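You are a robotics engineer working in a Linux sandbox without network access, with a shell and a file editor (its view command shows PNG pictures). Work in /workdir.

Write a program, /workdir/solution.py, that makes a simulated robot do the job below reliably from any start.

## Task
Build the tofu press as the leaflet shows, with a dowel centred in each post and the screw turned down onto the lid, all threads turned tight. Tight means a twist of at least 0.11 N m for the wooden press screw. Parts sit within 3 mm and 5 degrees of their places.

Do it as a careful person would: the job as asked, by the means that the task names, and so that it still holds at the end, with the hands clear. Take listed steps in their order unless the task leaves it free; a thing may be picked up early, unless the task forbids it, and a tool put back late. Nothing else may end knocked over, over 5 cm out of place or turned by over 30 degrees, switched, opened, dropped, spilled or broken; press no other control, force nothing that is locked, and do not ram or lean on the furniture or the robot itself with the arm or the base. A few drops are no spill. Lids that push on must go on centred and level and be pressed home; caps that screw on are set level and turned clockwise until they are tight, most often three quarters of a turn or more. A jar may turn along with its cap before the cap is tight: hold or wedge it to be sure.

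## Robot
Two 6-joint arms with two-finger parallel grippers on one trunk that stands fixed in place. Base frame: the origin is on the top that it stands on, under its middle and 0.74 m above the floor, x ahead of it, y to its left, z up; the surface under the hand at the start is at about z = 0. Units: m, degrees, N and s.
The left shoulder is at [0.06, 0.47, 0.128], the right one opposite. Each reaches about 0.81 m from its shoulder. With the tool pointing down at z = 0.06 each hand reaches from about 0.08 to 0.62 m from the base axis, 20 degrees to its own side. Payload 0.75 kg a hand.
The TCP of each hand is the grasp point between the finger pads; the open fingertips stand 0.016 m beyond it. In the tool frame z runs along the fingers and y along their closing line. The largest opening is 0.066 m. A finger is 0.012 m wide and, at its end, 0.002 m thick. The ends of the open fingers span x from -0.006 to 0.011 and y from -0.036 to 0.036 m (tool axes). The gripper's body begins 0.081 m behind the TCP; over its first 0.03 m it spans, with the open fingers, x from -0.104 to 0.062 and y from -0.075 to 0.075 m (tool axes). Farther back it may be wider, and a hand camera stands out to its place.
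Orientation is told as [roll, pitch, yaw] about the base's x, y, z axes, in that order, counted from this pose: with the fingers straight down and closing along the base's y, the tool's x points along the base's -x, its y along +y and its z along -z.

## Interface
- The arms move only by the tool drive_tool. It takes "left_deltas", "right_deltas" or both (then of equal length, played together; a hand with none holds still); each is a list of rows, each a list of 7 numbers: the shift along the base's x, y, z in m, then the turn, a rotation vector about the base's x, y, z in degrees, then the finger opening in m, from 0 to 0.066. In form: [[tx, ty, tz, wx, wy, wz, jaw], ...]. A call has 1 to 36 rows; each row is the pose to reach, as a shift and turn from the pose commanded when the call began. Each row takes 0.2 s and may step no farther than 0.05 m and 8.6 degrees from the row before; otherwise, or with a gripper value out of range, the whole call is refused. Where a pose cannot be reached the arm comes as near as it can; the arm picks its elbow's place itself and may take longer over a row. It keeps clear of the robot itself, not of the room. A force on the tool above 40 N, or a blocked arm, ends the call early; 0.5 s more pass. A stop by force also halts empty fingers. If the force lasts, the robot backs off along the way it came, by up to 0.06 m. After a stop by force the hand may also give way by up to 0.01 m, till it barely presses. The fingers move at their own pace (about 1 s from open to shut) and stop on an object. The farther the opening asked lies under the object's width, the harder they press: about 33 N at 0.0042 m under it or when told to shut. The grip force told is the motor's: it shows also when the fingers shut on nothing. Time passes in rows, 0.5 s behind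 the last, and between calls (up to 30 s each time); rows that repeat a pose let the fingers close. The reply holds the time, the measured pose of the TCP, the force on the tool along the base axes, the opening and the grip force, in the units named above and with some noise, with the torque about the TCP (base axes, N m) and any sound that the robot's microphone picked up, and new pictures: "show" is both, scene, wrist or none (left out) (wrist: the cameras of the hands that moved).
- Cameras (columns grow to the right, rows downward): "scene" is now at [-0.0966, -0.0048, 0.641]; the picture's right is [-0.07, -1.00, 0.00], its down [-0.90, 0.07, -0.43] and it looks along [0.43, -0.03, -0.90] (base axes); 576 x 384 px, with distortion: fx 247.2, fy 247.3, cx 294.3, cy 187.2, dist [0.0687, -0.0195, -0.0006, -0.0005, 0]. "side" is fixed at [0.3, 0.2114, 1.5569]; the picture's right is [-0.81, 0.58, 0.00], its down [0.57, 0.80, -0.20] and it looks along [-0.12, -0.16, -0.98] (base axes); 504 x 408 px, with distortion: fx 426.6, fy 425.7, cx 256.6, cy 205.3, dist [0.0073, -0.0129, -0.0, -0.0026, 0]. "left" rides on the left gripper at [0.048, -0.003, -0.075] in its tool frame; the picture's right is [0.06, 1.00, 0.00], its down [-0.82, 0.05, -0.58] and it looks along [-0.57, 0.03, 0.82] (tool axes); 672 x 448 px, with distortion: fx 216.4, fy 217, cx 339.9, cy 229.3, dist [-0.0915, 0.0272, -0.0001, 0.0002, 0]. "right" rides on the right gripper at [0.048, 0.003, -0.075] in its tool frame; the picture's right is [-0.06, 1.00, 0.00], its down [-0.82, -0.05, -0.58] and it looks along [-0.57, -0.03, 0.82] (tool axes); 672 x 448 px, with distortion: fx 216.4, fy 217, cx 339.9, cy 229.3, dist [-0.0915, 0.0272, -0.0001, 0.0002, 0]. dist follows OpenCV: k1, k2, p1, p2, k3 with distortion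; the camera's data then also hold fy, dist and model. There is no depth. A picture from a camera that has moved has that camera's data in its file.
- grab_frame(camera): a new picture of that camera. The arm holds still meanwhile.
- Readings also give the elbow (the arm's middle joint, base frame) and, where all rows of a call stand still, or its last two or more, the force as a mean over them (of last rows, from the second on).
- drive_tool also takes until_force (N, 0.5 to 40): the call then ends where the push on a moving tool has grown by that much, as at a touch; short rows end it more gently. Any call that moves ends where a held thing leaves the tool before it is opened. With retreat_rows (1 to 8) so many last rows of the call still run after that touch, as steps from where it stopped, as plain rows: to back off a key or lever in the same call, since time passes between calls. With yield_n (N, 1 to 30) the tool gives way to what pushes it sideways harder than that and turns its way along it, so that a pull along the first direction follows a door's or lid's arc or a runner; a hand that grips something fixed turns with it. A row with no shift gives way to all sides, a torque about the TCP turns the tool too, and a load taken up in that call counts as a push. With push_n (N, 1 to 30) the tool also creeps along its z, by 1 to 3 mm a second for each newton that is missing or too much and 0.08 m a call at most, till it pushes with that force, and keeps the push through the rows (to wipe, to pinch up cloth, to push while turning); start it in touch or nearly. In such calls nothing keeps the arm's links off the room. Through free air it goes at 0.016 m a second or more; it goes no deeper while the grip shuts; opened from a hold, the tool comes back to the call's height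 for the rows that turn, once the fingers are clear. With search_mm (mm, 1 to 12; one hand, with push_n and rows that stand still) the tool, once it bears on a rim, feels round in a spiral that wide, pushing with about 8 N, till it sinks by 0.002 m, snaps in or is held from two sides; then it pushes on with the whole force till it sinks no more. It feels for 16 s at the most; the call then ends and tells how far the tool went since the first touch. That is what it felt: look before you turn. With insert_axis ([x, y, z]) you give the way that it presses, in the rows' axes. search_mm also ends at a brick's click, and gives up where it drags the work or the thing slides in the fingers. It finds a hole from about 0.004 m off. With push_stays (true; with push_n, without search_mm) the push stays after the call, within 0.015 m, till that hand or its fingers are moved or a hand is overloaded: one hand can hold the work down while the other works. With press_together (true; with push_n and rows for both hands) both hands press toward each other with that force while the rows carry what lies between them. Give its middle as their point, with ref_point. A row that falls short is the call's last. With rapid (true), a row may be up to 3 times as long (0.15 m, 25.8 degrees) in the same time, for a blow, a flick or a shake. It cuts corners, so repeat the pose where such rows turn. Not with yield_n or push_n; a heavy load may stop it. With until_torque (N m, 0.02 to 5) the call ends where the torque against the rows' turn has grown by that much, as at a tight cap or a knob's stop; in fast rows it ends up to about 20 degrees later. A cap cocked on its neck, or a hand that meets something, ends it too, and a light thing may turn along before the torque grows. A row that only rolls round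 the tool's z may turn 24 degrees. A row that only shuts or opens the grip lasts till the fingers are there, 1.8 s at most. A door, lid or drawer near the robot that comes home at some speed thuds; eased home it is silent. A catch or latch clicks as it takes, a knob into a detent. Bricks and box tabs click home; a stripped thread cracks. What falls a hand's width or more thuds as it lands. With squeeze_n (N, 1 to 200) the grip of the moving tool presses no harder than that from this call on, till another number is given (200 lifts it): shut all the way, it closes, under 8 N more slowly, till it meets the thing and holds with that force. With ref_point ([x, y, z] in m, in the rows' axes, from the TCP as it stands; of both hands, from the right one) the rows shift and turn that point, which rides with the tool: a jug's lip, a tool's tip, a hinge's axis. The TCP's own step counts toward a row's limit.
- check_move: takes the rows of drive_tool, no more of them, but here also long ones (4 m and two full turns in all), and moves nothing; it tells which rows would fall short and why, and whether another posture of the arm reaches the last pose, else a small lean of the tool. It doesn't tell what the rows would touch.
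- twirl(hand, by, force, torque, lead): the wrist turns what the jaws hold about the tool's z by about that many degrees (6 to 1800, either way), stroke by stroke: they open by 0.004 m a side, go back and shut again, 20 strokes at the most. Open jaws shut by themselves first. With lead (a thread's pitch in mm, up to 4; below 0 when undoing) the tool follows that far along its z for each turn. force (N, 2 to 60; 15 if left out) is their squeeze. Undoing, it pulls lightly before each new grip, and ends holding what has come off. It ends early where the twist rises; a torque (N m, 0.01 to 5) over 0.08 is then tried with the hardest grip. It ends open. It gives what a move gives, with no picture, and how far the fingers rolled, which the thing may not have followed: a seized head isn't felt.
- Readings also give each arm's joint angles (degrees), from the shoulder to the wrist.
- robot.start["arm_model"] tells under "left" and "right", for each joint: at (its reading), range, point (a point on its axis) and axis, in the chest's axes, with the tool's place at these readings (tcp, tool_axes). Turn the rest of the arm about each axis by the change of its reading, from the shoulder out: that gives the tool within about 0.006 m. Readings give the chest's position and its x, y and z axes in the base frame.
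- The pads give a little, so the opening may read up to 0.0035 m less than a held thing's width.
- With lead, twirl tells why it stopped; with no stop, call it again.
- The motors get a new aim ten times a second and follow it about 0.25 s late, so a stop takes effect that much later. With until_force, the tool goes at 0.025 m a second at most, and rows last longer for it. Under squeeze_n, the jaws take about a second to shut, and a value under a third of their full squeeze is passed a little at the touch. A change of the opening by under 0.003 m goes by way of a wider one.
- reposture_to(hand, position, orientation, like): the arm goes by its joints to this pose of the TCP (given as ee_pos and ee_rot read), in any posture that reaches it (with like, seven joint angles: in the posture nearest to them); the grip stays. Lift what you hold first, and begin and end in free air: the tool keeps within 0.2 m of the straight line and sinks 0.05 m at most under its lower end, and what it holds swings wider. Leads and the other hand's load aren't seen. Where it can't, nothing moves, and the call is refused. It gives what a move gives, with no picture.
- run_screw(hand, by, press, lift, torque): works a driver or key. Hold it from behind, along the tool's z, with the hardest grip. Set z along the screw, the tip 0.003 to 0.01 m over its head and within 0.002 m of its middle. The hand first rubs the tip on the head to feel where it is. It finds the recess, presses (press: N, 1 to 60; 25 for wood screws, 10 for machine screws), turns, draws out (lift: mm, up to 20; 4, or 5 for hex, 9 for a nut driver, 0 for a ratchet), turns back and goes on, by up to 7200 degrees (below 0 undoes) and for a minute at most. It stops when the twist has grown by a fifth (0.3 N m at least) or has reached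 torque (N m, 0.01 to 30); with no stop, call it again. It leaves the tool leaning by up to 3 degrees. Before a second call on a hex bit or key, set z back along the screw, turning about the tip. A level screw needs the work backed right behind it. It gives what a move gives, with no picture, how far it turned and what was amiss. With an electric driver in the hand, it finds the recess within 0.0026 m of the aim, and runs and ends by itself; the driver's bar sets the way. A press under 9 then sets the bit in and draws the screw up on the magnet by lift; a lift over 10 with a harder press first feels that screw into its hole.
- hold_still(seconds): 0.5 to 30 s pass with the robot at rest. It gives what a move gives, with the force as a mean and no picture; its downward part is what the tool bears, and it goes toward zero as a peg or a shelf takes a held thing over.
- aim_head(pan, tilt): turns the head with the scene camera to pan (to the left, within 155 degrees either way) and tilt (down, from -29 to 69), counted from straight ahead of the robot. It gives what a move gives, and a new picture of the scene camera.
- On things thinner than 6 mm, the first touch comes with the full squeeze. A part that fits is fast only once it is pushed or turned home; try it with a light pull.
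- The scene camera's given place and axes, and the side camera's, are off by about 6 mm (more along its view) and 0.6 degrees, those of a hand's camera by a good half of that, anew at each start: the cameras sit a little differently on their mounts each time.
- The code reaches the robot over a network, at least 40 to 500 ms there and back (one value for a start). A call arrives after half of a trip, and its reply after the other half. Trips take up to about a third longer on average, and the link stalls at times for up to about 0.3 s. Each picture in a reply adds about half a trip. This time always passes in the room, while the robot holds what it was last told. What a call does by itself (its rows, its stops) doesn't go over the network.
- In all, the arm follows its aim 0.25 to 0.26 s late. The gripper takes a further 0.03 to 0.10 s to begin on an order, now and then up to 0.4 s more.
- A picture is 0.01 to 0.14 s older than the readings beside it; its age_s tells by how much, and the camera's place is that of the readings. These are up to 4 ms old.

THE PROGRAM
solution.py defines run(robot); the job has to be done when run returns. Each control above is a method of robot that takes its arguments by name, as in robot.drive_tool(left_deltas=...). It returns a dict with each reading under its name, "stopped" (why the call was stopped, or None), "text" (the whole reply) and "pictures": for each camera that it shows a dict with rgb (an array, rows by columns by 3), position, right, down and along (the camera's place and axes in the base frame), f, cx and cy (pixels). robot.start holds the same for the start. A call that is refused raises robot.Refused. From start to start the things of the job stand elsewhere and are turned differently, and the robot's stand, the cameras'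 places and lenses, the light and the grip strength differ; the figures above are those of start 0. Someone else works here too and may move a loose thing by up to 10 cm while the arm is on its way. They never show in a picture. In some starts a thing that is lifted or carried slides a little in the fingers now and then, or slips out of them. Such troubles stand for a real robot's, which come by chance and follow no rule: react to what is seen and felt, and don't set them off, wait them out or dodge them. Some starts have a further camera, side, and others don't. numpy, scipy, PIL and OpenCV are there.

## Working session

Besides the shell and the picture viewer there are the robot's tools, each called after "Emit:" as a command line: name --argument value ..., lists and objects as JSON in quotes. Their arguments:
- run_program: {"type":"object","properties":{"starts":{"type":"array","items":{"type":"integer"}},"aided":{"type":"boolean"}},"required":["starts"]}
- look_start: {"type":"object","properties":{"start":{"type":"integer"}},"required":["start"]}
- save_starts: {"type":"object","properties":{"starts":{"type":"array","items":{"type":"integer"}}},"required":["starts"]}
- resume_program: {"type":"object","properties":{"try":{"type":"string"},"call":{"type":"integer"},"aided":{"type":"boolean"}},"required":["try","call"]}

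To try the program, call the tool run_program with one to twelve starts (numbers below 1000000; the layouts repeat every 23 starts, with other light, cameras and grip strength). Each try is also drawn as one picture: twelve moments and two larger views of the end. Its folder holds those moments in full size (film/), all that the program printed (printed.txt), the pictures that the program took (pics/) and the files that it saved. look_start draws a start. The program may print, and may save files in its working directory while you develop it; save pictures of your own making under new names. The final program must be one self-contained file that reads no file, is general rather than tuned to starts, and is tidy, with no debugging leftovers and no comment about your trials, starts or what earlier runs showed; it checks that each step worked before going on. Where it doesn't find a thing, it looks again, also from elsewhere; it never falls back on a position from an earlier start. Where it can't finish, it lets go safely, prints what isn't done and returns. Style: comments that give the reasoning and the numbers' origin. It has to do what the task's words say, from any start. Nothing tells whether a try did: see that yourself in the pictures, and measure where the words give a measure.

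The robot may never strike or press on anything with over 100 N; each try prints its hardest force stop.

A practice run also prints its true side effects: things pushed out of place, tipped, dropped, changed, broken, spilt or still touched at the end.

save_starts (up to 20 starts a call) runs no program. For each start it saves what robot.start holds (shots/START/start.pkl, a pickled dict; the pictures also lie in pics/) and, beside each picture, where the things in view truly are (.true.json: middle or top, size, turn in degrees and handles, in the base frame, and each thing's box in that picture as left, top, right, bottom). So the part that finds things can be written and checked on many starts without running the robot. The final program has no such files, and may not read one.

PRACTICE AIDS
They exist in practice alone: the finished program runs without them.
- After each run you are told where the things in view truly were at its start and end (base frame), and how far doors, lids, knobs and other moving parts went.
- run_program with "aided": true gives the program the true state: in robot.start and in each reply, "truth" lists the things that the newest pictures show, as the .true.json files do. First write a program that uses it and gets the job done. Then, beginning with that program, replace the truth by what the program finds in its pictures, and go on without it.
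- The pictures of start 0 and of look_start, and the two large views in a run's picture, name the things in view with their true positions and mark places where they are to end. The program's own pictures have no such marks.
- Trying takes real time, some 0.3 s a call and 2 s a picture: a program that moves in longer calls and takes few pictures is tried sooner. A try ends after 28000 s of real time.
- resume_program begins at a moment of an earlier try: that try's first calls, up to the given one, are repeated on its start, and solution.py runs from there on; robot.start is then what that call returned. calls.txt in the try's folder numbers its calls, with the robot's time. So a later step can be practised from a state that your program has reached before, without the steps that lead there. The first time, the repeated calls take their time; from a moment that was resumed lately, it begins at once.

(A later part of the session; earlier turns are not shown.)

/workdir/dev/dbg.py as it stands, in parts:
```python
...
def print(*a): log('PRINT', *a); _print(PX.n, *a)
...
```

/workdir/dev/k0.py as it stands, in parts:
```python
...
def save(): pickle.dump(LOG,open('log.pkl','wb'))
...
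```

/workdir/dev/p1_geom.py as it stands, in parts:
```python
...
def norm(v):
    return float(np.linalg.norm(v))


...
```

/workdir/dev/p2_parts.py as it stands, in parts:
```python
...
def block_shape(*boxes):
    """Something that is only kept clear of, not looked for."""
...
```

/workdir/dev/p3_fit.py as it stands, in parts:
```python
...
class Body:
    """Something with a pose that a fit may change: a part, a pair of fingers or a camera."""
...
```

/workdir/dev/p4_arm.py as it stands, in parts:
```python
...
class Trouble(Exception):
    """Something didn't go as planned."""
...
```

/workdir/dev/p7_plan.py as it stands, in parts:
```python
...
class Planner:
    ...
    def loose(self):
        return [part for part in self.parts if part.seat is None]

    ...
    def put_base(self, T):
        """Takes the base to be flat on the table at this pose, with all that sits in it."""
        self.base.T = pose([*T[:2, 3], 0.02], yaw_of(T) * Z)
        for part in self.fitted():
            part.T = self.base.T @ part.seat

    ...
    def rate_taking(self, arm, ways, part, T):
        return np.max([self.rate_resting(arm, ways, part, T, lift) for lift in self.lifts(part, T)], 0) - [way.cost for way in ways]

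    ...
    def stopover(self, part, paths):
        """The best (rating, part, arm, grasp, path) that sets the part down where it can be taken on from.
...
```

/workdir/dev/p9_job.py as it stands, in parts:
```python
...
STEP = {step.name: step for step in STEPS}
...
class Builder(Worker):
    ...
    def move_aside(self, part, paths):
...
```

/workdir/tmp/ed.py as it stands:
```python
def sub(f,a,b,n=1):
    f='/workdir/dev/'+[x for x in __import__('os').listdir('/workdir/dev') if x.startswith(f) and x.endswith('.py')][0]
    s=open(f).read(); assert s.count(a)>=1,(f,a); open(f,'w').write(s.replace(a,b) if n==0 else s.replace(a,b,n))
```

```bash
cd /workdir; cat dev/p8_work.py
```

```text
# ---------------------------------------------------------------- looking, taking and letting go

# The left hand's survey: the camera's place, the spot of the table that it looks at, and the heading of the picture's
# top in degrees. The right hand's is its mirror image. Together they show every spot of the table from several sides.
SURVEY = [((0.30, 0.16, 0.38), (0.30, 0.02), -90), ((0.42, 0.20, 0.36), (0.30, 0.06), -150),
          ((0.30, 0.36, 0.36), (0.30, 0.08), -90), ((0.17, 0.18, 0.36), (0.30, 0.05), 0),
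          ((0.20, 0.25, 0.38), (0.15, 0.22), 0), ((0.20, 0.36, 0.38), (0.20, 0.27), -90),
          ((0.27, 0.38, 0.40), (0.32, 0.33), 0), ((0.38, 0.30, 0.38), (0.52, 0.32), 0),
          ((0.44, 0.44, 0.34), (0.44, 0.36), -90), ((0.30, 0.50, 0.38), (0.32, 0.46), -90)]
# Right fits reach a quality of 0.7 to 0.9, wrong ones stay under 0.56.
DOUBTFUL, FOUND, SURE = 0.45, 0.56, 0.72


def gaze(arm, eye, spot, heading):
    """The tool's pose that shows a spot in the upper half of the picture, clear of the fingers."""
    sight, level = unit(np.subtract(spot, eye)), turn(heading * Z) @ X
    across = -unit(level - sight * (level @ sight))
    rot = np.c_[across, np.cross(sight, across), sight] @ turn(8 * DEG * Y)
    return pose(eye - rot @ arm.mount[:3, 3], rot)


def hand_body(arm, T):
    """A gripper as something that hides things from the other hand's camera."""
    own = hand_balls(arm.width) * 1e3
    return Body(T, block_shape(*([(c - 0.9 * ball[3], c + 0.9 * ball[3]) for c in ball[:3]] for ball in own)))


def about(point, deviations):
    """The covariance of a pose whose deviations are given for a point that lies this far from its origin."""
    lever = np.eye(6)
    lever[:3, 3:] = skew(point)
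    return lever @ np.diag(deviations ** 2) @ lever.T


class Worker(Planner):
    """Keeps the planner's picture of the table true, and moves parts."""

    def __init__(self, robot):
        super().__init__(robot)
        self.robot, self.surveys, self.tried = robot, 0, None

    def other(self, arm):
        return self.arms[arm is self.arms[0]]

    def go(self, arm, T):
        arm.swing(self.route(arm, arm.joints_for(T)))

    def park(self, *arms):
        for arm in arms or self.arms:
            arm.jaw = arm.jaw if arm.held else OPEN
            home = pose([0.33, 0.44 * arm.side, 0.32], DOWN)
            if norm(gap(arm.tool, home)[:3]) > 0.02:
                self.go(arm, home)

    def survey(self):
        """Pictures of the whole table, and from them the place of everything."""
        views = []
        self.park()
        for arm in self.arms:
            for eye, spot, heading in SURVEY:
                # A later survey looks from a little elsewhere, where there is room for that.
                mirror, jitters = np.array([1, arm.side, 1]), self.chance.uniform(-0.02, 0.02, (5 * (self.surveys > 0), 3))
                tools = [gaze(arm, eye * mirror + jitter, (*spot, 0.03) * mirror, heading * arm.side * DEG) for jitter in [*jitters, 0]]
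                q = arm.joints_for(np.array(tools))
                good = (self.clearance(arm, q, OPEN) > 0.03) & (leeway(q) > 0)
                try:
                    self.go(arm, tools[np.r_[good[:-1], True].argmax()])
                    views.append(arm.look())
                except Trouble as trouble:
                    print("a picture is left out:", trouble)
            self.park(arm)
        self.surveys += 1
        if self.base.T is None:
            self.calibrate(views)
        else:
            self.find_press(views)
        self.find_all(views)

    def calibrate(self, views):
        """Sets up the arms' and the cameras' models from the first pictures; the base is the pattern for that."""
        for arm in self.arms:
            own = [view for view in views if view.arm is arm]
            if not own:
                raise Trouble(f"the {arm.name} hand has no pictures")
            find_mount(arm, own[1::3] or own)
            arm.white = table_colour(own)
        for view in views:
            view.place()
        base = Body(None, self.base.shape)
        good = calibrate(self.arms, views, base)
        log("survey", [sum(view.arm is arm for view in good) for arm in self.arms], base.T is not None and base.T[:3, 3] * 1e3)  #DBG
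        if any(sum(view.arm is arm for view in good) < 2 for arm in self.arms):
            raise Trouble("the base isn't seen well enough")
        self.base.T = base.T

    def find_press(self, views):
        """Finds the base again with all that sits in it: where it was, or else where the most wood is."""
        base, parts, believed, found = self.base, self.fitted(), self.base.T, []
        grid = table_grid((0, 0.6), (-0.4, 0.4), 0.04, 0.004)
        tally = votes(views, grid.reshape(-1, 3))
        # The table beside a tall press looks like wood from some sides, so it takes three quarters of the votes.
        wood = np.clip((4 * tally[:, :BLUE].sum(1) - 3 * tally.sum(1)) / (tally.sum(1) + 0.3), -1, 1)
        guess = best_rectangle(wood.reshape(grid.shape[:2]), grid, (0.13, 0.085), np.arange(0, 180, 6) * DEG)[1]
        guess = guess @ pose(rot=math.pi * Z * (guess[:3, 0] @ believed[:3, 0] < 0))

        def fit_from(T, views, reaches):
            self.put_base(T)
            for view in views:
                view.place()
            ties = [Link(view) for view in views] + [Tie(part, base, part.seat, spread(1, 0.7)) for part in parts]
            return Fit(views, [base] + parts, ties + [resting(base, 0.02)], reaches=reaches)

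        for start in [believed, guess] + [None] * 12:
            start = nudged(T, self.chance.normal(size=6) * spread(7, 3)) if start is None else start
            found.append((fit_from(start, best_views(views, start[:3, 3], 8), (12, 6, 3, 2)).quality(base), base.T))
            quality, T = max(found, key=lambda pair: pair[0])
            if quality > SURE + 0.08:
                break
        log("survey again", len(found), round(quality, 2), T[:3, 3] * 1e3, round(yaw_of(T) / DEG, 1))  #DBG
        if quality < FOUND:
            self.put_base(believed)
            raise Trouble("the base isn't found")
        fit_from(T, views, (6, 3, 2))
        self.put_base(base.T)

    def find_all(self, views):
        boards = [T @ pose(rot=math.pi * Z * (T[1, 0] > 0)) for T in find_boards(views)]
        self.boards = [Body(T, rack_board_shape() if T[1, 3] > 0 else cradle_board_shape()) for T in boards]
        self.leaflet = find_leaflet(views) or self.leaflet
        self.fixtures[1:] = self.boards + [self.leaflet] * bool(self.leaflet)
        known, hidden = [self.base] + [self.leaflet] * bool(self.leaflet), {}
        for part in sorted(self.parts, key=lambda part: part.seat is None):
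            if part.T is not None:
                others = [body for body in [self.base] + self.parts if body.T is not None and body is not part]
                sighting = Sighting(best_views(views, part.T[:3, 3], 6), part.shape, part.T, others, spread(3, 2), (4, 2))
                log("again", part.name, round(sighting.quality, 2), mm(gap(sighting.T, part.T)))  #DBG
                if part.seat is None:
                    part.T = sighting.T if sighting.quality > FOUND + 0.05 else None
                elif sighting.quality < 0.35:
                    hidden[part], part.T, part.seat = part.seat, None, None
                if part.T is not None:
                    known.append(part)
        missing = [part for part in self.parts if part.T is None]
        if missing:
            hull = Hull(views, (0, -0.64, 0.002), (0.72, 0.64, 0.2), known + self.fixtures[:1], self.leaflet)
            # Big parts first: what is left of the wood then shows the small ones.
            for part in sorted(missing, key=lambda part: -part.shape.size.max() - (part.name == "lid") / 15):
                sighting = best_sighting(views, part.shape, hull.guesses(part.shape, 3), known)
                log("found", part.name, sighting and (round(sighting.quality, 2), sighting.T[:3, 3] * 1e3, sighting.T[2, :3]))  #DBG
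                if sighting and sighting.quality > FOUND:
                    part.T = sighting.T
                    known.append(part)
                    hull.clear(part)
                elif part in hidden:
                    # A fitted part that is nowhere else is still in the press, behind the others.
                    part.T, part.seat = self.base.T @ hidden[part], hidden[part]
        for part in self.loose():
            part.level()

    def search(self, views, shown, ties, others, starts, settled=()):
        """Fits the first tie's part or camera from its believed pose, and from others round about if that doesn't do.

        What else is tied starts out moved along with it, but for what is settled. Returns the best fit's quality.
        """
        tie, moving, ties = ties[0], [tie.body for tie in ties], [*ties, *settled]
        bodies = [tie.body for tie in ties]
        believed, best = [body.T for body in bodies], (-1, None)
        frame = np.kron(np.eye(2), np.eye(3) if tie.parent is None else tie.parent.T[:3, :3])
        twists = self.chance.multivariate_normal(np.zeros(6), np.linalg.inv(tie.weight), starts) @ frame.T
        for k, twist in enumerate(twists):
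            move = nudged(believed[0], twist * np.clip((k - 1) / 4, 0, 1.5)) @ inv(believed[0])
            for body, T in zip(bodies, believed):
                body.T = move @ T if body in moving else T
            fit = Fit(views, shown, ties, others, (12, 6, 3, 2) if k else (5, 3, 2))
            # What moves together agrees in any place, and so says nothing about the place.
            fit.edges = [edges for edges in fit.edges if (edges.view in moving) != (edges.body in moving)]
            # A fit far from the belief has to be clearly better than a near one.
            miss = tie.miss()[0]
            merit = fit.quality() - 0.03 * math.sqrt(miss @ tie.weight @ miss)
            best = max(best, (merit, [body.T for body in bodies]), key=lambda pair: pair[0])
            if best[0] > SURE - 0.012 * k:
                break
        for body, T in zip(bodies, best[1] if best[0] > DOUBTFUL else believed):
            body.T = T
        self.starts = k  #DBG
        return best[0]

    def spot(self, arm, part):
        """Finds a loose part in a new picture, relative to the hand that is about to take it."""
        view, before = arm.look(), part.T
        tie = Tie(part, None, part.T, spread((5, 5, 2), (1.5, 1.5, 4)))
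        others = self.solids(part, *self.fixtures)
        quality = self.search([view], [part], [tie], others, 24) * colour_share([view], part, others)
        log("spot", part.name, round(quality, 2), mm(gap(part.T, before))); show("spot", [view], [part])  #DBG
        if quality < DOUBTFUL:
            part.T = None
            raise Trouble(f"the {part.name} isn't where it was")
        part.level()

    def grip_tie(self, arm, view):
        """The pads set a held part's place along the closing line; across it the part may slide and swivel."""
        part, nominal, to_camera = arm.held, inv(arm.grasp.T), inv(arm.mount)
        slide = gap(part.grip @ pose(apply(arm.grasp.T, TIPS)), nominal @ pose(apply(arm.grasp.T, TIPS)))
        believed = pose(TIPS + slide[:3] * (1, 0, 1), slide[4] * Y) @ pose(-TIPS) @ nominal
        axes = np.kron(np.eye(2), to_camera[:3, :3])
        doubt = about(TIPS - believed[:3, 3], spread((3, 0.5, 3), (1, 3, 0.8)))
        return Tie(part, view, to_camera @ believed, axes @ doubt @ axes.T)

    def check_hold(self, arm):
        part = arm.held
        # The pads give, and splay towards the hand, so that the opening may read well under the part's width.
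        if not max(arm.grasp.width - 0.009, 0.004) < arm.width < arm.grasp.width + 0.003:
            log("width", arm.width)  #DBG
            part.T = arm.held = None
            raise Trouble(f"the {part.name} isn't in the hand")
        part.T = arm.tool @ part.grip

    def see_grip(self, arm):
        """Finds how the part lies in the hand."""
        view, part = arm.look(), arm.held
        self.check_hold(arm)
        quality = self.search([view], [part], [self.grip_tie(arm, view)], [], 16)
        log("grip", part.name, round(quality, 2), mm(gap(inv(arm.tool) @ part.T, part.grip)), arm.width); show("grip", [view], [part])  #DBG
        part.grip = inv(arm.tool) @ part.T

    def measure(self, arm, *watchers, unsure=()):
        """Fits the press, and the part in the hand if any, to new pictures; the poses are relative to this arm's hand.

        A watcher is placed by the press, a held part by its own hand's camera, and that hand by all that shows
        it against the press. Then all is fitted together. Unsure parts only hide things. Returns the pictures.
        """
        base, parts, held = self.base, [part for part in self.fitted() if part not in unsure], [arm.held] * bool(arm.held)
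        press, views = [base] + parts, [arm.look()]
        self.put_base(base.T)

        def camera_tie(view):
            return Tie(view, None, view.T, about(base.T[:3, 3] - view.T[:3, 3], spread((5, 5, 2.5), (0.8, 0.8, 1.5))))

        if held:
            self.check_hold(arm)
        for watcher in watchers:
            view = watcher.look()
            view.T, view.screens = nudged(view.T, watcher.bias), [hand_body(arm, arm.tool)]
            quality = self.search([view], press, [camera_tie(view)], [*held, *unsure], 30)
            log("  fit watcher", round(quality, 2), self.starts, mm(gap(view.T, watcher.tool @ watcher.mount)))  #DBG
            if quality > FOUND:
                views.append(view)
            else: show("lost", [view], press)  #DBG
        own = views[0]
        grips = [self.grip_tie(arm, own) for _ in held]
        if held:
            quality = self.search([own], held, grips, press, 16)
            log("  fit held", round(quality, 2), self.starts, mm(gap(inv(arm.tool) @ arm.held.T, arm.held.grip)))  #DBG
        placed = [Tie(view, None, view.T, spread(4, 1)) for view in views[1:]]
        quality = self.search(views, press + held, [camera_tie(own)] + grips, unsure, 30, placed)
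        log("  fit own", round(quality, 2), self.starts, mm(gap(own.T, arm.tool @ arm.mount)))  #DBG
        if quality < DOUBTFUL:
            show("lost", views, press + held)  #DBG
            raise Trouble("the press isn't where it was")
        back = arm.tool @ arm.mount @ inv(own.T)
        for body in [*press, *held, *unsure, *views]:
            body.T = back @ body.T
        level = pose([*base.T[:2, 3], 0.02], yaw_of(base.T) * Z)
        ties = [Tie(base, None, level, spread((3, 3, 2), (0.6, 0.6, 1)))] + [Tie(view, None, view.T, spread(4, 1)) for view in views[1:]]
        ties += [Tie(part, base, part.seat, spread((1, 1, 0.7), 0.7)) for part in parts]
        # A part that is home has little play. Without this, poor views of it would add up their errors.
        ties += [Tie(part, base, part.place, spread(1.5, 1.5)) for part in parts
                 if part.name not in ("dowel", "screw") and norm(gap(part.seat, part.place)[:3]) < 0.004]
        fit = Fit(views, press + held, ties + grips, unsure, (4, 2))
        log("  fit", *[f"{b.name[:5]} {fit.quality(b):.2f}/" + "+".join(str(int(fit.support(b, v)[1])) for v in views) for b in press + held]); show("fit", views, press + held)  #DBG
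        if fit.quality() < FOUND:
            raise Trouble("the pictures of the press don't agree")
        for view in views[1:]:
            view.arm.bias = gap(level @ inv(base.T) @ view.T, view.arm.tool @ view.arm.mount)
        for part in parts:
            part.seat = inv(base.T) @ part.T
        for part in held:
            part.grip = inv(arm.tool) @ part.T
        return views

    def inspect(self, part, arm, *watchers):
        """Finds how a part that has just been let go sits in the press."""
        views = self.measure(arm, *watchers, unsure=[part])
        part.T, others = self.base.T @ part.seat, self.solids(part, *self.fixtures)
        quality = self.search(views, [part], [Tie(part, None, part.T, spread(2, 2))], others, 16)
        # In the press a part lies in the shade and the tint of the others, so its colour counts for less.
        quality *= colour_share(views, part, others) ** 0.5
        part.level()
        part.seat = inv(self.base.T) @ part.T
        log("SEAT", part.name, round(quality, 2), mm(gap(inv(part.place) @ part.seat, np.eye(4))), truth(self, part)); show("seat", views, [part] + others)  #DBG
        if quality < DOUBTFUL:
            raise Trouble(f"the {part.name} isn't where it was let go")

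    def watch(self, arm, part, grip, poses):
        """Puts the other hand where its camera best shows a part against the press, at the last of the poses through
        which this hand will take it. Returns the watchers: that hand or none."""
        watcher, T, press = self.other(arm), poses[-1], [self.base] + [each for each in self.fitted() if each is not part]
        tools = []
        for bearing, rise, reach, roll, drop in itertools.product(range(0, 360, 20), (15, 30, 50), (0.17, 0.23),
                                                                  (0, -60, 60, -120, 120), (0, 0.5)):
            eye = T[:3, 3] + reach * turn(bearing * DEG * Z) @ turn(-rise * DEG * Y) @ X
            tools.append(gaze(watcher, eye, T[:3, 3] * (1, 1, 1 - drop), (bearing + 180 + roll) * DEG))
        q, now = watcher.joints_for(np.array(tools)), arm.q
        q = q[leeway(q) > 4 * DEG]
        working = [each @ inv(grip) @ pose(-back * Z) for each in poses for back in (0, arm.grasp.back)]
        for arm.q in [now, *arm.joints_for(np.array(working))]:
            q = q[self.clearance(watcher, q, OPEN) > 0.025] if len(q) else q
        arm.q = now
        moving = [Body(each, part.shape) for each in poses]
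        q = q[distance(*balls(watcher, q, OPEN), moving) > 0.025] if len(q) else q

        def knowledge(view, tool):
            """What a camera would tell of the press and of the part."""
            view.T, bodies = tool @ view.arm.mount, press + moving[-1:]
            each = [Edges(view, body, bodies, 0).information(T[:3, 3]) for body in bodies]
            return sum(each[:-1]) + np.diag(1 / spread(30, 10) ** 2), each[-1] + np.diag(1 / spread(30, 10) ** 2)

        def joined(a, b):
            return np.linalg.inv(np.linalg.inv(a) + np.linalg.inv(b))

        own, view = joined(*knowledge(copy.copy(arm.view), T @ inv(grip))), copy.copy(watcher.view)
        view.screens = [hand_body(arm, T @ inv(grip))]
        q = self.chance.permutation(q)[:90]
        # The doubt that a view leaves is how far, squared and on average, the part's points could be off.
        levers = np.array([np.c_[np.eye(3), -skew(point)] for point in part.shape.skin @ T[:3, :3].T])
        moment = np.einsum("nik,nil->kl", levers, levers) / len(levers)
        doubts = [np.trace(np.linalg.solve(0.3 * own + joined(*knowledge(view, watcher.tool_at(each))), moment)) for each in q]
        for k in np.argsort(doubts)[:4]:
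            try:
                watcher.jaw, watcher.bias = OPEN, np.zeros(6)
                watcher.swing(self.route(watcher, q[k]))
                log("watch", len(q), round(doubts[k] ** 0.5 * 1e3, 2), q[k] / DEG)  #DBG
                return [watcher]
            except Trouble:
                pass
        return []

    def take_hold(self, part, arm, grasp, see):
        """Goes to a part, finds it again from near by with `see`, and shuts the fingers on it."""
        arm.jaw, self.tried = grasp.opening, grasp
        self.go(arm, part.T @ grasp.T @ pose(-grasp.back * Z))
        for _ in range(3):
            see()
            if norm((inv(part.T @ grasp.T) @ arm.tool)[:2, 3]) < 0.005:
                break
            arm.line(part.T @ grasp.T @ pose(-grasp.back * Z))
        arm.line(part.T @ grasp.T @ pose(-0.022 * Z))
        see()
        arm.line(part.T @ grasp.T, 0.006)
        log("at grasp", part.name, mm(gap(inv(part.T @ grasp.T) @ arm.tool, np.eye(4))))  #DBG
        self.shut_on(part, arm, grasp)

    def shut_on(self, part, arm, grasp):
        arm.grasp = grasp
        arm.grip(0)
        arm.held, part.grip = part, inv(grasp.T)
        self.check_hold(arm)

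    def pick(self, part, arm, grasp):
        def room(lift):
            q = arm.joints_for(shifted(arm.tool, lift)[None])
            return min(self.clearance(arm, q, arm.width, load=True)[0], leeway(q)[0] / 10)

        part.has_sat, part.place = False, None
        self.take_hold(part, arm, grasp, lambda: self.spot(arm, part))
        arm.line(shifted(arm.tool, max(self.lifts(part, part.T), key=room)), 0.008)
        self.see_grip(arm)

    def carry(self, arm, T):
        self.go(arm, T @ inv(arm.held.grip))
        self.check_hold(arm)

    def steer(self, arm, T, pace=0.006, pressing=False):
        arm.line(T @ inv(arm.held.grip), pace, pressing)

    def let_go(self, arm, leave=True):
        part = arm.held
        arm.relax()
        arm.grip(arm.grasp.opening)
        part.T, arm.held = arm.tool @ part.grip, None
        if leave:
            arm.line(arm.tool @ pose(-arm.grasp.back * Z), 0.008)

    def set_down(self, arm, T):
        part = arm.held
        self.carry(arm, shifted(T, 0.03 * Z))
        self.see_grip(arm)
        self.steer(arm, shifted(T, -0.003 * Z))
        self.let_go(arm)
        part.T = T
        self.spot(arm, part)

    def put_away(self, arm):
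        """Sets the held part down on a free spot near by, upright if it can be."""
        part = arm.held
        for stance in (np.eye(3), part.stance()):
            spots = list(itertools.islice(self.free_spots(part, stance), 200))
            ratings = [self.rate_resting(arm, [arm.grasp], part, T)[0] - 2 * norm(gap(T, part.T)[:3]) for T in spots]
            if max(ratings, default=-np.inf) > -np.inf:
                return self.set_down(arm, spots[int(np.argmax(ratings))])
        raise Trouble(f"there is no room to set the {part.name} down")

    def lower(self, arm):
        """Lowers the held part straight onto whatever is under it, and lets go."""
        drops = np.arange(0, 0.4, 0.002)
        q = arm.joints_for(np.array([shifted(arm.tool, -drop * Z) for drop in drops]))
        free = (self.clearance(arm, q, arm.jaw, load=True) > 0) & (leeway(q) > 0)
        try:
            arm.line(shifted(arm.tool, -drops[free.argmin()] * Z), 0.006)
        finally:
            self.let_go(arm)

    def withdraw(self, arm):
        """Takes an empty hand out from between the things, the way its fingers point or else straight up."""
        if arm.jaw == 0:
            arm.grip(arm.grasp.opening)
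        # Nothing on the table is as high as 0.24 m.
        for back, way in itertools.product((BACK_OFF, BACK_OFF / 2), (-arm.tool[:3, 2], Z)) if arm.tool[2, 3] < 0.27 else ():
            T = shifted(arm.tool, back * way)
            path = arm.path_to(T)
            now, then = self.clearance(arm, np.array([arm.q, path[-1]]), arm.jaw)
            if leeway(path).min() > -4 * DEG and then >= min(now, 0.02):
                return arm.line(T, 0.008)

    def drag(self, arm, grasp, poses):
        """Slides the base along poses, with the held side just eased off the table."""
        base = self.base
        self.take_hold(base, arm, grasp, lambda: self.measure(arm))
        # What the last look changed is spread over the way, so that it still ends at its goal.
        error = gap(arm.tool, poses[0] @ grasp.T)
        shares = [(1 - k / len(poses),) * 2 + (1, 0, 0, 0) for k in range(len(poses))]
        path = [shifted(nudged(T @ grasp.T, error * share), 0.0005 * Z) for T, share in zip(poses, shares)]
        arm.held = None
        try:
            arm.follow(arm.joints_for(np.array(path)))
            # Friction holds the soft arm back and turns the base in the pads, so the hand goes on by what is seen to be left.
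            for _ in range(3):
                self.put_base(arm.tool @ base.grip)
                self.measure(arm)
                self.put_base(base.T)
                base.grip, miss = inv(arm.tool) @ base.T, gap(poses[-1], base.T)
                log("  dragging", mm(miss))  #DBG
                if norm(miss[:3]) < 0.005 and abs(miss[5]) < 2 * DEG:
                    break
                arm.line(poses[-1] @ inv(base.T) @ arm.tool_at(arm.aim), 0.006, pressing=True)
        except Trouble as trouble:
            print("the base is let go early:", trouble)
        self.put_base(arm.tool @ base.grip)
        arm.relax()
        arm.grip(grasp.opening)
        arm.line(arm.tool @ pose(-BACK_OFF * Z), 0.008)
        self.measure(arm)
```

```bash
cd /workdir; cat tmp/f5.py; cat tmp/mock.py; cat build.sh
```

```text
exec(open("/workdir/tmp/mock.py").read().rsplit("if __name__",1)[0])
print=builtins.print
J=world(9); p=J.kinds['post'][1]; a=J.arms[1]; print(np.array(J.lifts(p,p.T))*1e3); print(np.sort(J.rate_taking(a,p.grasps,p,p.T))[-4:]); lift=0.04*Z; print('lift',lift)
T=json.load(open(glob.glob('/workdir/shots/9/pics/*scene*.true.json')[0])); T=T['things'] if isinstance(T,dict) else T
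print([(t['name'],t['centre'],t['yaw'],t['tilt']) for t in T if 'post' in t['name'] or 'leaf' in t['name'] or 'screw' in t['name']])
rows=[]
for g in p.grasps:
    tools=np.array([shifted(p.T,lift)@g.T,p.T@g.T,p.T@g.T@pose(-.03*Z),p.T@g.T@pose(-.06*Z)]); q=a.joints_for(tools)
    if leeway(q).min()<0: continue
    m,r=balls(a,q,g.opening); S=J.solids(p)
    d=np.array([[distance(m[:,j:j+1],r[j:j+1],[b]) for j in range(len(r))] for b in S]); b,j,k=np.unravel_index(d.argmin(),d.shape)
    rows.append((round(min(d.min(),(m[...,2]-r).min()+.003)*1e3,1),getattr(S[b],'name',S[b] is J.leaflet and 'leaflet'),int(j),int(k),(apply(g.T,TIPS)*1e3).round().tolist(),g.width,round(math.acos(-tools[1][2,2])/DEG),round(leeway(q).min()/DEG)))
for r in sorted(rows,key=lambda r:-r[0])[:8]: print(r)
sk=carried(p.shape,p.T[None]); S=J.solids(p,*J.boards)
print('rest',distance(sk,0.,S)*1e3,'straight',distance(sk+np.linspace(.1,1,6)[:,None,None]*.04*Z,0.,S)*1e3)
pts=sk[0]+.04*Z; d=depth_in(J.leaflet.shape,apply(inv(J.leaflet.T),pts)).min(1); print(pts[d.argmin()]*1e3)
"""mock.py layout[:seed] ...  ideal robot, vision stubbed; seed>0 injects drops"""
exec(open('/workdir/tmp/x1.py').read().split("if __name__")[0].replace('Planner(Fake(startof(s)))','Builder(Mock(startof(s)))'))
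import traceback, builtins
V=int(os.environ.get('V',0)); OUT=[]
def log(*a):
    if V>1 or V and str(a[0])[0].isupper(): builtins.print(*a)
    if a[0] in('PLAN','ASIDE','REFIT'): OUT.append({'PLAN':'','ASIDE':'via-','REFIT':'re-'}[a[0]]+a[1][:2]+str(a[2])[0].upper()+(f'{a[3]:.1f}' if a[0]=='PLAN' else ''))
    if a[0]=='DRAGGED': OUT.append('drag')
def print(*a):
    OUT.append('<'+' '.join(map(str,a))+'>')
    if V: builtins.print(*a)
def mark(*a): pass
show=overdo=mark
def mm(t): return ''
truth=screw_truth=lambda *a:''
class Mock:
    class Refused(Exception): pass
    def __init__(s,start): s.start=start; s.t=0; s.q={}; s.cmd={}; s.w={'left':OPEN,'right':OPEN}; s.lost={}; s.drop=0; s.hits=set()
    def reply(s,stopped=None):
        o={'stopped':stopped,'text':''}
        for a in s.J.arms:
            T=forward(a.shoulder,s.q[a.name])[0]; o[a.name+'_ee_pos']=T[:3,3]; o[a.name+'_ee_rot']=Rotation.from_matrix(T[:3,:3]@DOWN).as_euler('xyz',degrees=True); o[a.name+'_gripper_width']=s.w[a.name]
            tw=0.05
            if a.held and a.held.name=='screw': tw+=max(0,0.154-(a.tool_at(s.q[a.name])@a.held.grip)[2,3])*300*(norm((a.held.T-s.J.base.T)[:2,3])<0.02)
            o[a.name+'_wrist_torque']=-tw*T[:3,2]
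        return o
    def reposture_to(s,hand,position,orientation):
        a=s.J.arms[hand=='right']; s.cmd[hand]=forward(a.shoulder,s.q[hand])[0]; return s.reply()
    def hold_still(s,seconds): s.t+=seconds; return s.reply()
    def drive_tool(s,until_torque=None,**k):
        (h,rows),=k.items(); h=h[:-7]; a=s.J.arms[h=='right']; rows=np.array(rows); T0=last=s.cmd[h]; qs=[]; assert 1<=len(rows)<=36 and 0<=rows[0,6]<=0.066
        for r in rows:
            T=nudged(T0,r[:6]*[1,1,1,DEG,DEG,DEG]); g=gap(T,last); assert norm(g[:3])<=0.05 and norm(g[3:])<=8.6*DEG,g; last=T
            c=inverse(a.shoulder,T); c=c+a.DROOP*moments(c); b=0.85*(a.LAG+[0,0.045*DEG,0,0,0,0]*np.abs(moments(c))); s.q[h]=np.clip(s.q[h],c-b,c+b); qs.append(s.q[h])
        s.cmd[h]=T; s.t+=0.2*len(rows)+0.8
        s.w[h]=rows[-1,6] or (a.grasp.width-0.001 if a.held or s.w[h]>0.001 else 0)
        near=[p for p in s.J.parts+[s.J.base] if s.J.tried in p.grasps and p.T is not None and norm((p.T-a.tool)[:3,3])<0.2]
        if s.J.tried in s.J.base.grasps: near=[s.J.base]+s.J.fitted()
        c=s.J.clearance(a,np.array(qs),s.w[h],near).min()
        f=off_foot(a,np.array(qs),s.w[h]).min()
        if f<0.012: s.foot=min(getattr(s,'foot',1),f)
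        if c<-0.001: s.hits.add(f'{h[0]}:{OUT[-1] if OUT else ""}:{c*1e3:.0f}')
        p=a.held
        if p and p is not s.J.base and not p.has_sat and p.place is None and s.rng.random()<s.drop:
            T=a.tool_at(s.q[h])@p.grip; tips=[t for t in p.shape.stances if p.name=='screw' or round(norm(t)/DEG)%90==0]; R=turn(tips[s.rng.integers(len(tips))])
            if p.name=='screw' and 1<norm(turn_of(R))<2: R=turn(80*DEG*X)
            keep,s.J.kept_free=s.J.kept_free,[]; s.lost[p]=min(itertools.islice(s.J.free_spots(p,R),150),key=lambda S:norm((S-T)[:2,3])); s.J.kept_free=keep
            s.w[h]=0; OUT.append(f'DROP-{p.name[:2]}{np.round(R[2]).astype(int).tolist()}'); s.cmd[h]=forward(a.shoulder,s.q[h])[0]; return s.reply('left the tool')
        return s.reply()
def survey(self):
    self.park(); self.robot.t+=100; self.surveys+=1
    for p,T in self.robot.lost.items(): p.T=T; p.level()
    self.robot.lost={}
def measure(self,arm,*w,unsure=()):
    if arm.held: self.check_hold(arm)
    for p in self.fitted(): p.T=self.base.T@p.seat
Worker.survey=survey; Worker.measure=measure; Worker.spot=lambda s,a,p:None; Worker.see_grip=lambda s,a:s.check_hold(a)
def inspect(self,part,arm,*w): self.measure(arm); part.level(); part.seat=inv(self.base.T)@part.T
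Worker.inspect=inspect
if not os.environ.get('WATCH'): Worker.watch=lambda *a:[]
import signal
def _to(*a): raise RuntimeError("TIMEOUT")
signal.signal(signal.SIGALRM,_to)
def mockrun(s,seed=0):
    signal.alarm(int(os.environ.get("TO",90)))
    global J
    OUT.clear(); t=time.time(); J=world(s); R=J.robot; R.J=J; R.rng=np.random.default_rng([s,seed]); R.drop=0.05*(seed>0); J.chance=np.random.default_rng(seed)
    for a in J.arms: R.q[a.name]=a.q; a.view=HandView(a,R.start['pictures'][a.name])
    try: J.build()
    except Exception: OUT.append("TIMEOUT" if "TIMEOUT" in traceback.format_exc() else traceback.format_exc()[-700:])
    builtins.print(f'{s}:{seed}',' '.join(OUT).replace('<The press is built and its screw is tight.>','OK').replace('<trouble: the left hand stopped: left the tool>','').replace('<trouble: the right hand stopped: left the tool>','')[:int(os.environ.get('W',420))],sorted(R.hits),'foot %.0f'%(R.foot*1e3) if hasattr(R,'foot') else '',f'{R.t:.0f}s cpu {time.time()-t:.0f}',flush=True)
if __name__=='__main__':
    for x in sys.argv[1:]: mockrun(*map(int,x.split(':')))
#!/bin/bash
# build.sh            debug build;  build.sh final   tidy build;  RESUME=runs/x/st/N.pkl build.sh
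cd /workdir/dev
if [ "$1" = final ]; then cat p[1-9]_*.py | grep -v '#DBG' > ../solution.py
else (cat p[1-9]_*.py dbg.py; echo "RESUME = '${RESUME:+/workdir/$RESUME}'"; [ -n "$EXTRA" ] && cat $EXTRA) > ../solution.py; fi
python3 -m py_compile ../solution.py
```

```bash
cd /workdir/tmp; timeout 100 python3 f5.py 2>&1 | tail -20 | cut -c1-300; ls ../shots/9/pics ../runs | head -100 | tr '\n' ' '
```

```text
 [-15.81 -15.81  44.72]
 [ -0.   -22.36  44.72]
 [ 15.81 -15.81  44.72]
 [ 40.96   0.    28.67]
 [-28.96 -28.96  28.67]
 [ -0.   -40.96  28.67]
 [ 28.96 -28.96  28.67]]
[-inf -inf -inf -inf]
lift [0.   0.   0.04]
[('press post', [0.075, -0.157, 0.082], -38.0, 0), ('press post', [0.621, -0.197, 0.016], 90.0, 89), ('wooden press screw', [0.537, -0.335, 0.039], -85.0, 0)]
(np.float64(-1.9), 'screw', 5, 2, [0.0, 0.0, -75.0], 0.04, 32, 15)
(np.float64(-4.0), 'leaflet', 17, 1, [0.0, 0.0, -75.0], 0.04, 17, 30)
(np.float64(-14.0), 'leaflet', 9, 1, [0.0, 0.0, -38.0], 0.04, 32, 20)
(np.float64(-20.0), 'leaflet', 10, 1, [0.0, 0.0, 15.0], 0.04, 47, 2)
(np.float64(-21.2), 'leaflet', 17, 0, [0.0, 0.0, -75.0], 0.04, 3, 18)
(np.float64(-21.4), 'leaflet', 17, 3, [0.0, 0.0, -10.0], 0.04, 17, 15)
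(np.float64(-21.6), 'leaflet', 17, 0, [0.0, 0.0, -38.0], 0.04, 17, 22)
(np.float64(-22.0), 'leaflet', 10, 1, [0.0, 0.0, -10.0], 0.04, 32, 24)
rest [-2.45] straight [0.42 7.38 7.58 4.49 4.48 2.17]
[ 577.46 -190.4    67.28]
../runs: 003_start0 004_start0 005_start0 005_start11 005_start6 006_start0 007_start10 007_start16 007_start19 008_start0 009_start0 010_start0 011_start0 012_start0 013_start1 013_start10 013_start11 013_start2 013_start3 013_start4 013_start5 013_start6 013_start7 013_start8 013_start9 014_start12 014_start13 014_start14 014_start15 014_start16 014_start17 014_start18 014_start19 014_start20 014_start21 014_start22 015_start1 015_start3 016_start1 016_start3 017_start1 018_start1 019_start1 020_start1 021_start1 021_start10 021_start3 022_start1 023_start1 024_start10 024_start13 024_start20 025_start23 025_start24 025_start25 025_start26 025_start33 025_start36 026_start26 027_start26  ../shots/9/pics: 000_left.json 000_left.png 000_left.true.json 000_right.json 000_right.png 000_right.true.json 000_scene.json 000_scene.png 000_scene.true.json 000_side.json 000_side.png 000_side.true.json 
```

```bash
cd /workdir/tmp; python3 - <<'E'
from PIL import Image
a=Image.open('../shots/9/pics/000_scene.png'); b=Image.open('../shots/9/pics/000_side.png'); c=Image.open('../shots/9/pics/000_right.png')
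print(a.size,b.size,c.size)
W=Image.new('RGB',(1500,900))
W.paste(a,(0,0)); W.paste(b,(a.size[0],0)); W.paste(c,(0,440)); W.save('a.png')
E
ls ../runs/013_start9/pics | head -50 | tr '\n' ' '; sed -n 1,174p ../dev/p2_parts.py
```

```text
(576, 384) (504, 408) (672, 448)
000_left.json 000_left.png 000_right.json 000_right.png 000_scene.json 000_scene.png 000_side.json 000_side.png 007_left.json 007_left.png 009_left.json 009_left.png 010_left.json 010_left.png 013_left.json 013_left.png 015_left.json 015_left.png 016_left.json 016_left.png 018_left.json 018_left.png 019_left.json 019_left.png 022_left.json 022_left.png 024_left.json 024_left.png 028_right.json 028_right.png 030_right.json 030_right.png 031_right.json 031_right.png 034_right.json 034_right.png 036_right.json 036_right.png 037_right.json 037_right.png 039_right.json 039_right.png 040_right.json 040_right.png 043_right.json 043_right.png 045_right.json 045_right.png 048_scene.json 048_scene.png 

# ---------------------------------------------------------------- the parts
# Sizes in mm, measured in close pictures of the parts. Each origin is the middle of the part's bounding box,
# and z is up when the part sits in the finished press.

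PALE, YELLOW, RED, BROWN, BLUE, TABLE, PAPER, UNKNOWN = range(8)


def base_shape():
    s = Shape()
    end = [(130, -85), (130, -15), (126.5, -11.5), (98.6, -11.5), (98.6, 11.5), (126.5, 11.5), (130, 15), (130, 85)]
    s.prism(end + [(-u, -v) for u, v in end], "z", 2.2, 20)
    s.box((-98.6, 98.6), (-14, 14), (2.2, 20), PALE)
    for k in (-1, 1):
        s.outline(rectangle(80.75, 5.7, 0, k * 45.05), "z", 20, 1, hole=True)
        runner = rectangle(127, 12, 0, k * 68)
        s.outline(runner, "z", -20, -1)
        s.walls(runner, "z", -20, 2.2)
        s.box((-127, 127), (k * 56, k * 80), (-20, 2.2), BROWN)
        s.box((-130, 130), (k * 13, k * 85), (2.2, 20), PALE)
    for u, v in itertools.product(range(-40, 41, 20), (-24, 0, 24)):
        s.outline(circle(2.2, u, v, 8), "z", 20, 1, hole=True)
    return s.finish()


def long_shape():
    s = Shape()
    s.prism(mirrored([(78, -30), (80, -28), (80, 30), (65.7, 30), (65.7, 2.2), (54.3, 2.2), (54.3, 30)]), "y", -5, 5)
    s.box((-80, 80), (-5, 5), (-29.5, 2.2), YELLOW)
    s.box((-54.3, 54.3), (-5, 5), (1, 30), YELLOW)
    for k in (-1, 1):
        s.box((k * 65.7, k * 80), (-5, 5), (1, 30), YELLOW)
        for u, v in itertools.product((-36, -12, 12, 36), (-12, 8)):
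            s.outline(circle(1.8, u, v, 8), "y", k * 5, k, hole=True)
    return s.finish((90, 0), (-90, 0), (180, 0))


def short_shape():
    s = Shape()
    s.prism(mirrored([(37.3, -27.5), (39.3, -24), (39.3, 0.4), (50.7, 0.4), (50.7, -24), (52.7, -27.5), (65, -27.5),
                      (65, 27.5)]), "y", -5, 5)
    s.box((-65, 65), (-5, 5), (0.4, 27.5), RED)
    s.box((-39.3, 39.3), (-5, 5), (-27, 1.4), RED)
    for k in (-1, 1):
        s.box((k * 50.7, k * 65), (-5, 5), (-27, 1.4), RED)
        for u, v in itertools.product((-22, 0, 22), (-14.5, 5.5)):
            s.outline(circle(1.8, u, v, 8), "y", k * 5, k, hole=True)
    return s.finish((90, 0), (-90, 0), (180, 0))


def lid_shape():
    s = Shape()
    s.prism(mirrored([(51.5, -38.5), (53.5, -36.5), (53.5, 36.5), (51.5, 38.5)]), "z", -37.5, -25.5)
    s.prism(rectangle(19.7, 17.3), "z", -25.5, 37.5)
    s.box((-52.5, 52.5), (-37.5, 37.5), (-37.5, -25.5), YELLOW)
    s.box((-19.7, 19.7), (-17.3, 17.3), (-25.5, 37.5), PALE)
    for u, v in itertools.product((-38, 38), (-22, 0, 22)):
        s.outline(circle(1.8, u, v, 8), "z", -25.5, 1, hole=True)
    return s.finish((90, 0), (-90, 0), (0, 90), (0, -90), (180, 0))


def post_shape():
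    s = Shape()
    s.prism(mirrored([(20, -82), (20, -69), (11, -66.5), (11, -48.2), (20, -48.2), (20, 32), (10, 32), (10, 78.5),
                      (8, 82)]), "x", -13, 13)
    for k in (-1, 1):
        s.outline(circle(6.5, 0, 59.5, 16), "y", k * 10, k, hole=True)
    for half, low, high in ((20, -82, -69), (11, -70, -47), (20, -48.2, 32), (10, 31, 81)):
        s.box((-13, 13), (-half, half), (low, high), PALE)
    return s.finish((90, 0), (-90, 0), (0, 90), (0, -90), (60, 0), (-60, 0), (0, 60), (0, -60))


def beam_shape():
    s = Shape()
    corner = [(134 + 6 * math.sin(a), -16 - 6 * math.cos(a)) for a in np.arange(5) * math.pi / 8]
    s.prism(mirrored(corner + [(u, -v) for u, v in corner[::-1]]), "z", -15, 5, smooth=True)
    for k in (-1, 1):
        s.outline(rectangle(13.75, 10.75, k * 112.1), "z", 5, 1, hole=True)
        s.outline(rectangle(13.75, 10.75, k * 112.1), "z", -15, -1, hole=True)
    s.outline(circle(12.6, corners=24), "z", -15, -1, hole=True)
    s.prism(circle(22, corners=32), "z", 5, 13, smooth=True)
    s.outline(circle(12.6, corners=24), "z", 15, 1, hole=True)
    s.box((-138, 138), (-22, 22), (-15, 5), RED)
    s.box((-15, 15), (-15, 15), (5, 11), PALE)
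    return s.finish((90, 0), (-90, 0), (180, 0))


def dowel_shape():
    s = Shape()
    s.ROUND = 0.002
    s.walls(circle(6), "y", -35.5, 35.5, smooth=True)
    for k in (-1, 1):
        s.outline(circle(4.7, corners=12), "y", k * 37, k)
    s.box((-4.2, 4.2), (-36, 36), (-4.2, 4.2), BROWN)
    return s.finish()


def screw_shape():
    s = Shape()
    s.ROUND = 0.007
    knob = [corner * (20.7 + 1.3 * math.cos(k * math.pi / 4)) for k, corner in enumerate(np.array(circle(1, corners=48)))]
    s.outline(knob, "z", 16.7, -1)
    s.walls([corner for corner in knob if norm(corner) > 21], "z", 16.7, 34.3, smooth=True)
    s.bevel(knob, 34.3, 39, 0.84)
    s.outline(circle(11.2), "z", -39, -1)
    s.walls(circle(11.2), "z", -39, 17, smooth=True)
    s.box((-14, 14), (-14, 14), (17, 39), PALE)
    s.box((-7.5, 7.5), (-7.5, 7.5), (-39, 17), PALE)
    return s.finish((80, 0), (-80, 0), (180, 0))


def leaflet_shape():
    """An A3 sheet that leans back by 30 degrees on a stand; the origin is under the middle of its lower edge."""
    s = Shape()
    corners = [np.array(corner) for corner in ((0, -210, 6.5), (0, 210, 6.5), (148, 210, 264), (148, -210, 264))]
    s.lines = [(a, b, unit([-0.87, 0, 0.5]), unit([0.87, 0, -0.5]), False) for a, b in zip(corners, np.roll(corners, 1, 0))]
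    s.box((0, 195), (-210, 210), (0, 5), PAPER)
    for step in np.arange(20) / 20:
        s.box((148 * step + 1, 148 * step + 12), (-210, 210), (258 * step, 258 * step + 13), PAPER)
    return s.finish()


def block_shape(*boxes):
    """Something that is only kept clear of, not looked for."""
    s = Shape()
    s.outline(rectangle(1, 1), "z", 0, 1)
    for box in boxes:
        s.box(*box, BLUE)
    return s.finish()


def rack_board_shape():
    """The left board with its four racks; the origin is on its top, and x points to the robot's right."""
    return block_shape(((-150, 150), (-130, 130), (-10, 0)),
                       *(((-103, -22), (y - 12, y + 12), (0, 14)) for y in (-90, -30, 30, 90)))


def cradle_board_shape():
    """The right board with two ribs, four cradles, a round socket and two square ones."""
    return block_shape(((-150, 150), (-130, 130), (-10, 0)), ((-104, -66), (66, 104), (0, 26)),
                       *(((x - 4, x + 4), (-122, -78), (0, 13)) for x in (-70, 70)),
                       *(((x - 13, x + 13), (y - 4, y + 4), (0, 17)) for x in (-100, -30) for y in (-37, 8)),
                       *(((x - 21, x + 21), (60, 114), (0, 14)) for x in (38, 118)))


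def room_shape():
    """In the robot's frame: the wall on its left, its trunk with the trunk's foot, and the arms' feet."""
    return block_shape(((-400, 900), (610, 700), (0, 900)), ((-150, 25), (-25, 25), (0, 900)), ((-50, 50), (-50, 50), (0, 70)),
                       *(((-100, 160), (y - 100, y + 100), (0, 15)) for y in (-470, 470)),
                       *(((-100, 130), (y - 70, y + 70), (0, 80)) for y in (-470, 470)),
                       *(((-100, 105), (y - 55, y + 55), (0, 150)) for y in (-470, 470)))


# Corners of one finger in the tool's frame, y counted from the pad outwards, triangulated from the hand's pictures.
FINGER = dict(tip=(8.48, 0.3, 15.54), back=(-1.53, 0.05, 14.67), root=(-25.06, 6.61, -50.88), strut=(6.82, 3.91, -24.91),
              knee=(10.54, 6.06, -44.21), heel=(18.31, 6.98, -52.25), foot=(14.9, 7.48, -56.32),
              sole=(-4.88, 7.23, -56.45), flank=(16.55, 20.27, -25.95))
FINGER_EDGES = ("tip", "back"), ("back", "root"), ("strut", "knee"), ("knee", "heel"), ("foot", "sole"), ("tip", "flank")
# Two hulls that cover a finger and its carriage in the picture.
FINGER_HULLS = (list(FINGER.values()) + [(20, 27, -37), (-30, 8, -62)],
                [(20, 27, -37), (22, 50, -40), (20, 80, -47), (-5, 75, -65), (-30, 8, -62), (20, 6, -66)])


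def fingers_shape(opening):
    s = Shape()
    s.SPACING = 1.2
    for k in (-1, 1):
        face = unit([0.5, -0.3 * k, -0.8])
        for edge in FINGER_EDGES:
            a, b = ((np.array(FINGER[name]) + [0, 500 * opening, 0]) * [1, k, 1] for name in edge)
            s.lines.append((a, b, face, -face, False))
    s.box((0, 1), (0, 1), (0, 1), BROWN)
    return s.finish()
```

View /workdir/tmp/a.png

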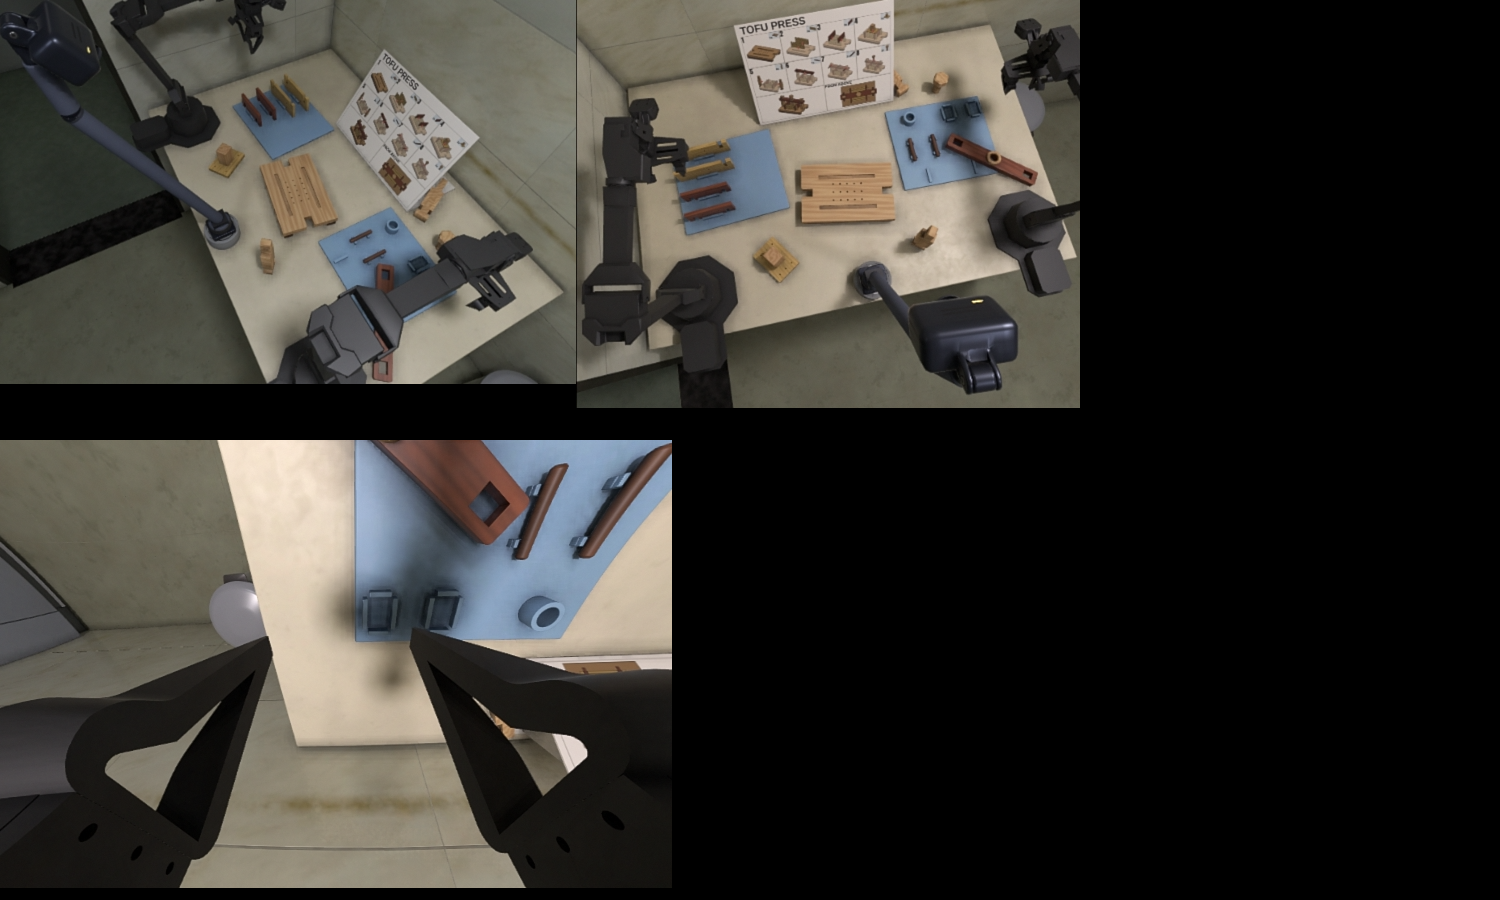

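```bash
cd /workdir/tmp; cat ed.py; python3 - <<'E'
from ed import sub
sub('p9_', '''    def move_aside(self, part, paths):
        plan = self.stopover(part, paths)
        if plan is None:
            raise Trouble(f"the {part.name} can't be taken where it lies")
''', '''    def move_aside(self, part, site):
        """Sets a part down where it is out of the way, and from where it can go into a press that stands at the site."""
        actual, neighbour = self.base.T, self.blocker(part)
        if neighbour:
            self.kept_free.append(Body(part.T, block_shape([(-170, 170)] * 3)))
            part = neighbour
        self.put_base(site)
        paths = [path for _, path in self.paths(STEP[part.name])]
        self.put_base(actual)
        plan = self.stopover(part, paths)
        if plan is None:
            raise Trouble(f"the {part.name} can't be taken where it lies")
''')
sub('p9_', '''            actual = self.base.T
            self.put_base(site)
            paths = [path for _, path in self.paths(STEP[crowding[0].name])]
            self.put_base(actual)
            self.move_aside(crowding[0], paths)
''', '''            self.move_aside(crowding[0], site)
''')
sub('p9_', '''            return self.move_aside(parts[0], [path for _, path in ways])
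''', '''            return self.move_aside(parts[0], self.base.T)
''')
sub('p7_', '''    def direct(self, parts, paths):
''', '''    def can_take(self, part):
        return any(self.rate_taking(arm, part.grasps, part, part.T).max() > -np.inf for arm in self.arms)

    def blocker(self, part):
        """The loose neighbour that keeps both hands from a part, if there is one."""
        for other in () if self.can_take(part) else self.loose():
            if other is not part and other.T is not None and norm((other.T - part.T)[:3, 3]) < 0.3 and self.can_take(other):
                T, other.T = other.T, None
                freed, other.T = self.can_take(part), T
                if freed:
                    return other
        return None

    def direct(self, parts, paths):
''')
E
cd ..; ./build.sh; cd tmp; TO=200 timeout 250 python3 mock.py 9 2>&1 | tail -5 | cut -c1-700
```

```text
def sub(f,a,b,n=1):
    f='/workdir/dev/'+[x for x in __import__('os').listdir('/workdir/dev') if x.startswith(f) and x.endswith('.py')][0]
    s=open(f).read(); assert s.count(a)>=1,(f,a); open(f,'w').write(s.replace(a,b) if n==0 else s.replace(a,b,n))
9:0 drag loL4.9 loL4.7 shL4.8 shL4.6 liL4.6 poR4.8 <trouble: the post can't be taken where it lies> <trouble: the post can't be taken where it lies> <trouble: the post can't be taken where it lies> <trouble: the post can't be taken where it lies> <trouble: the post can't be taken where it lies> <trouble: the post can't be taken where it lies> <trouble: the post can't be taken where it lies> <trouble: the post can't be ta []  1448s cpu 115
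```

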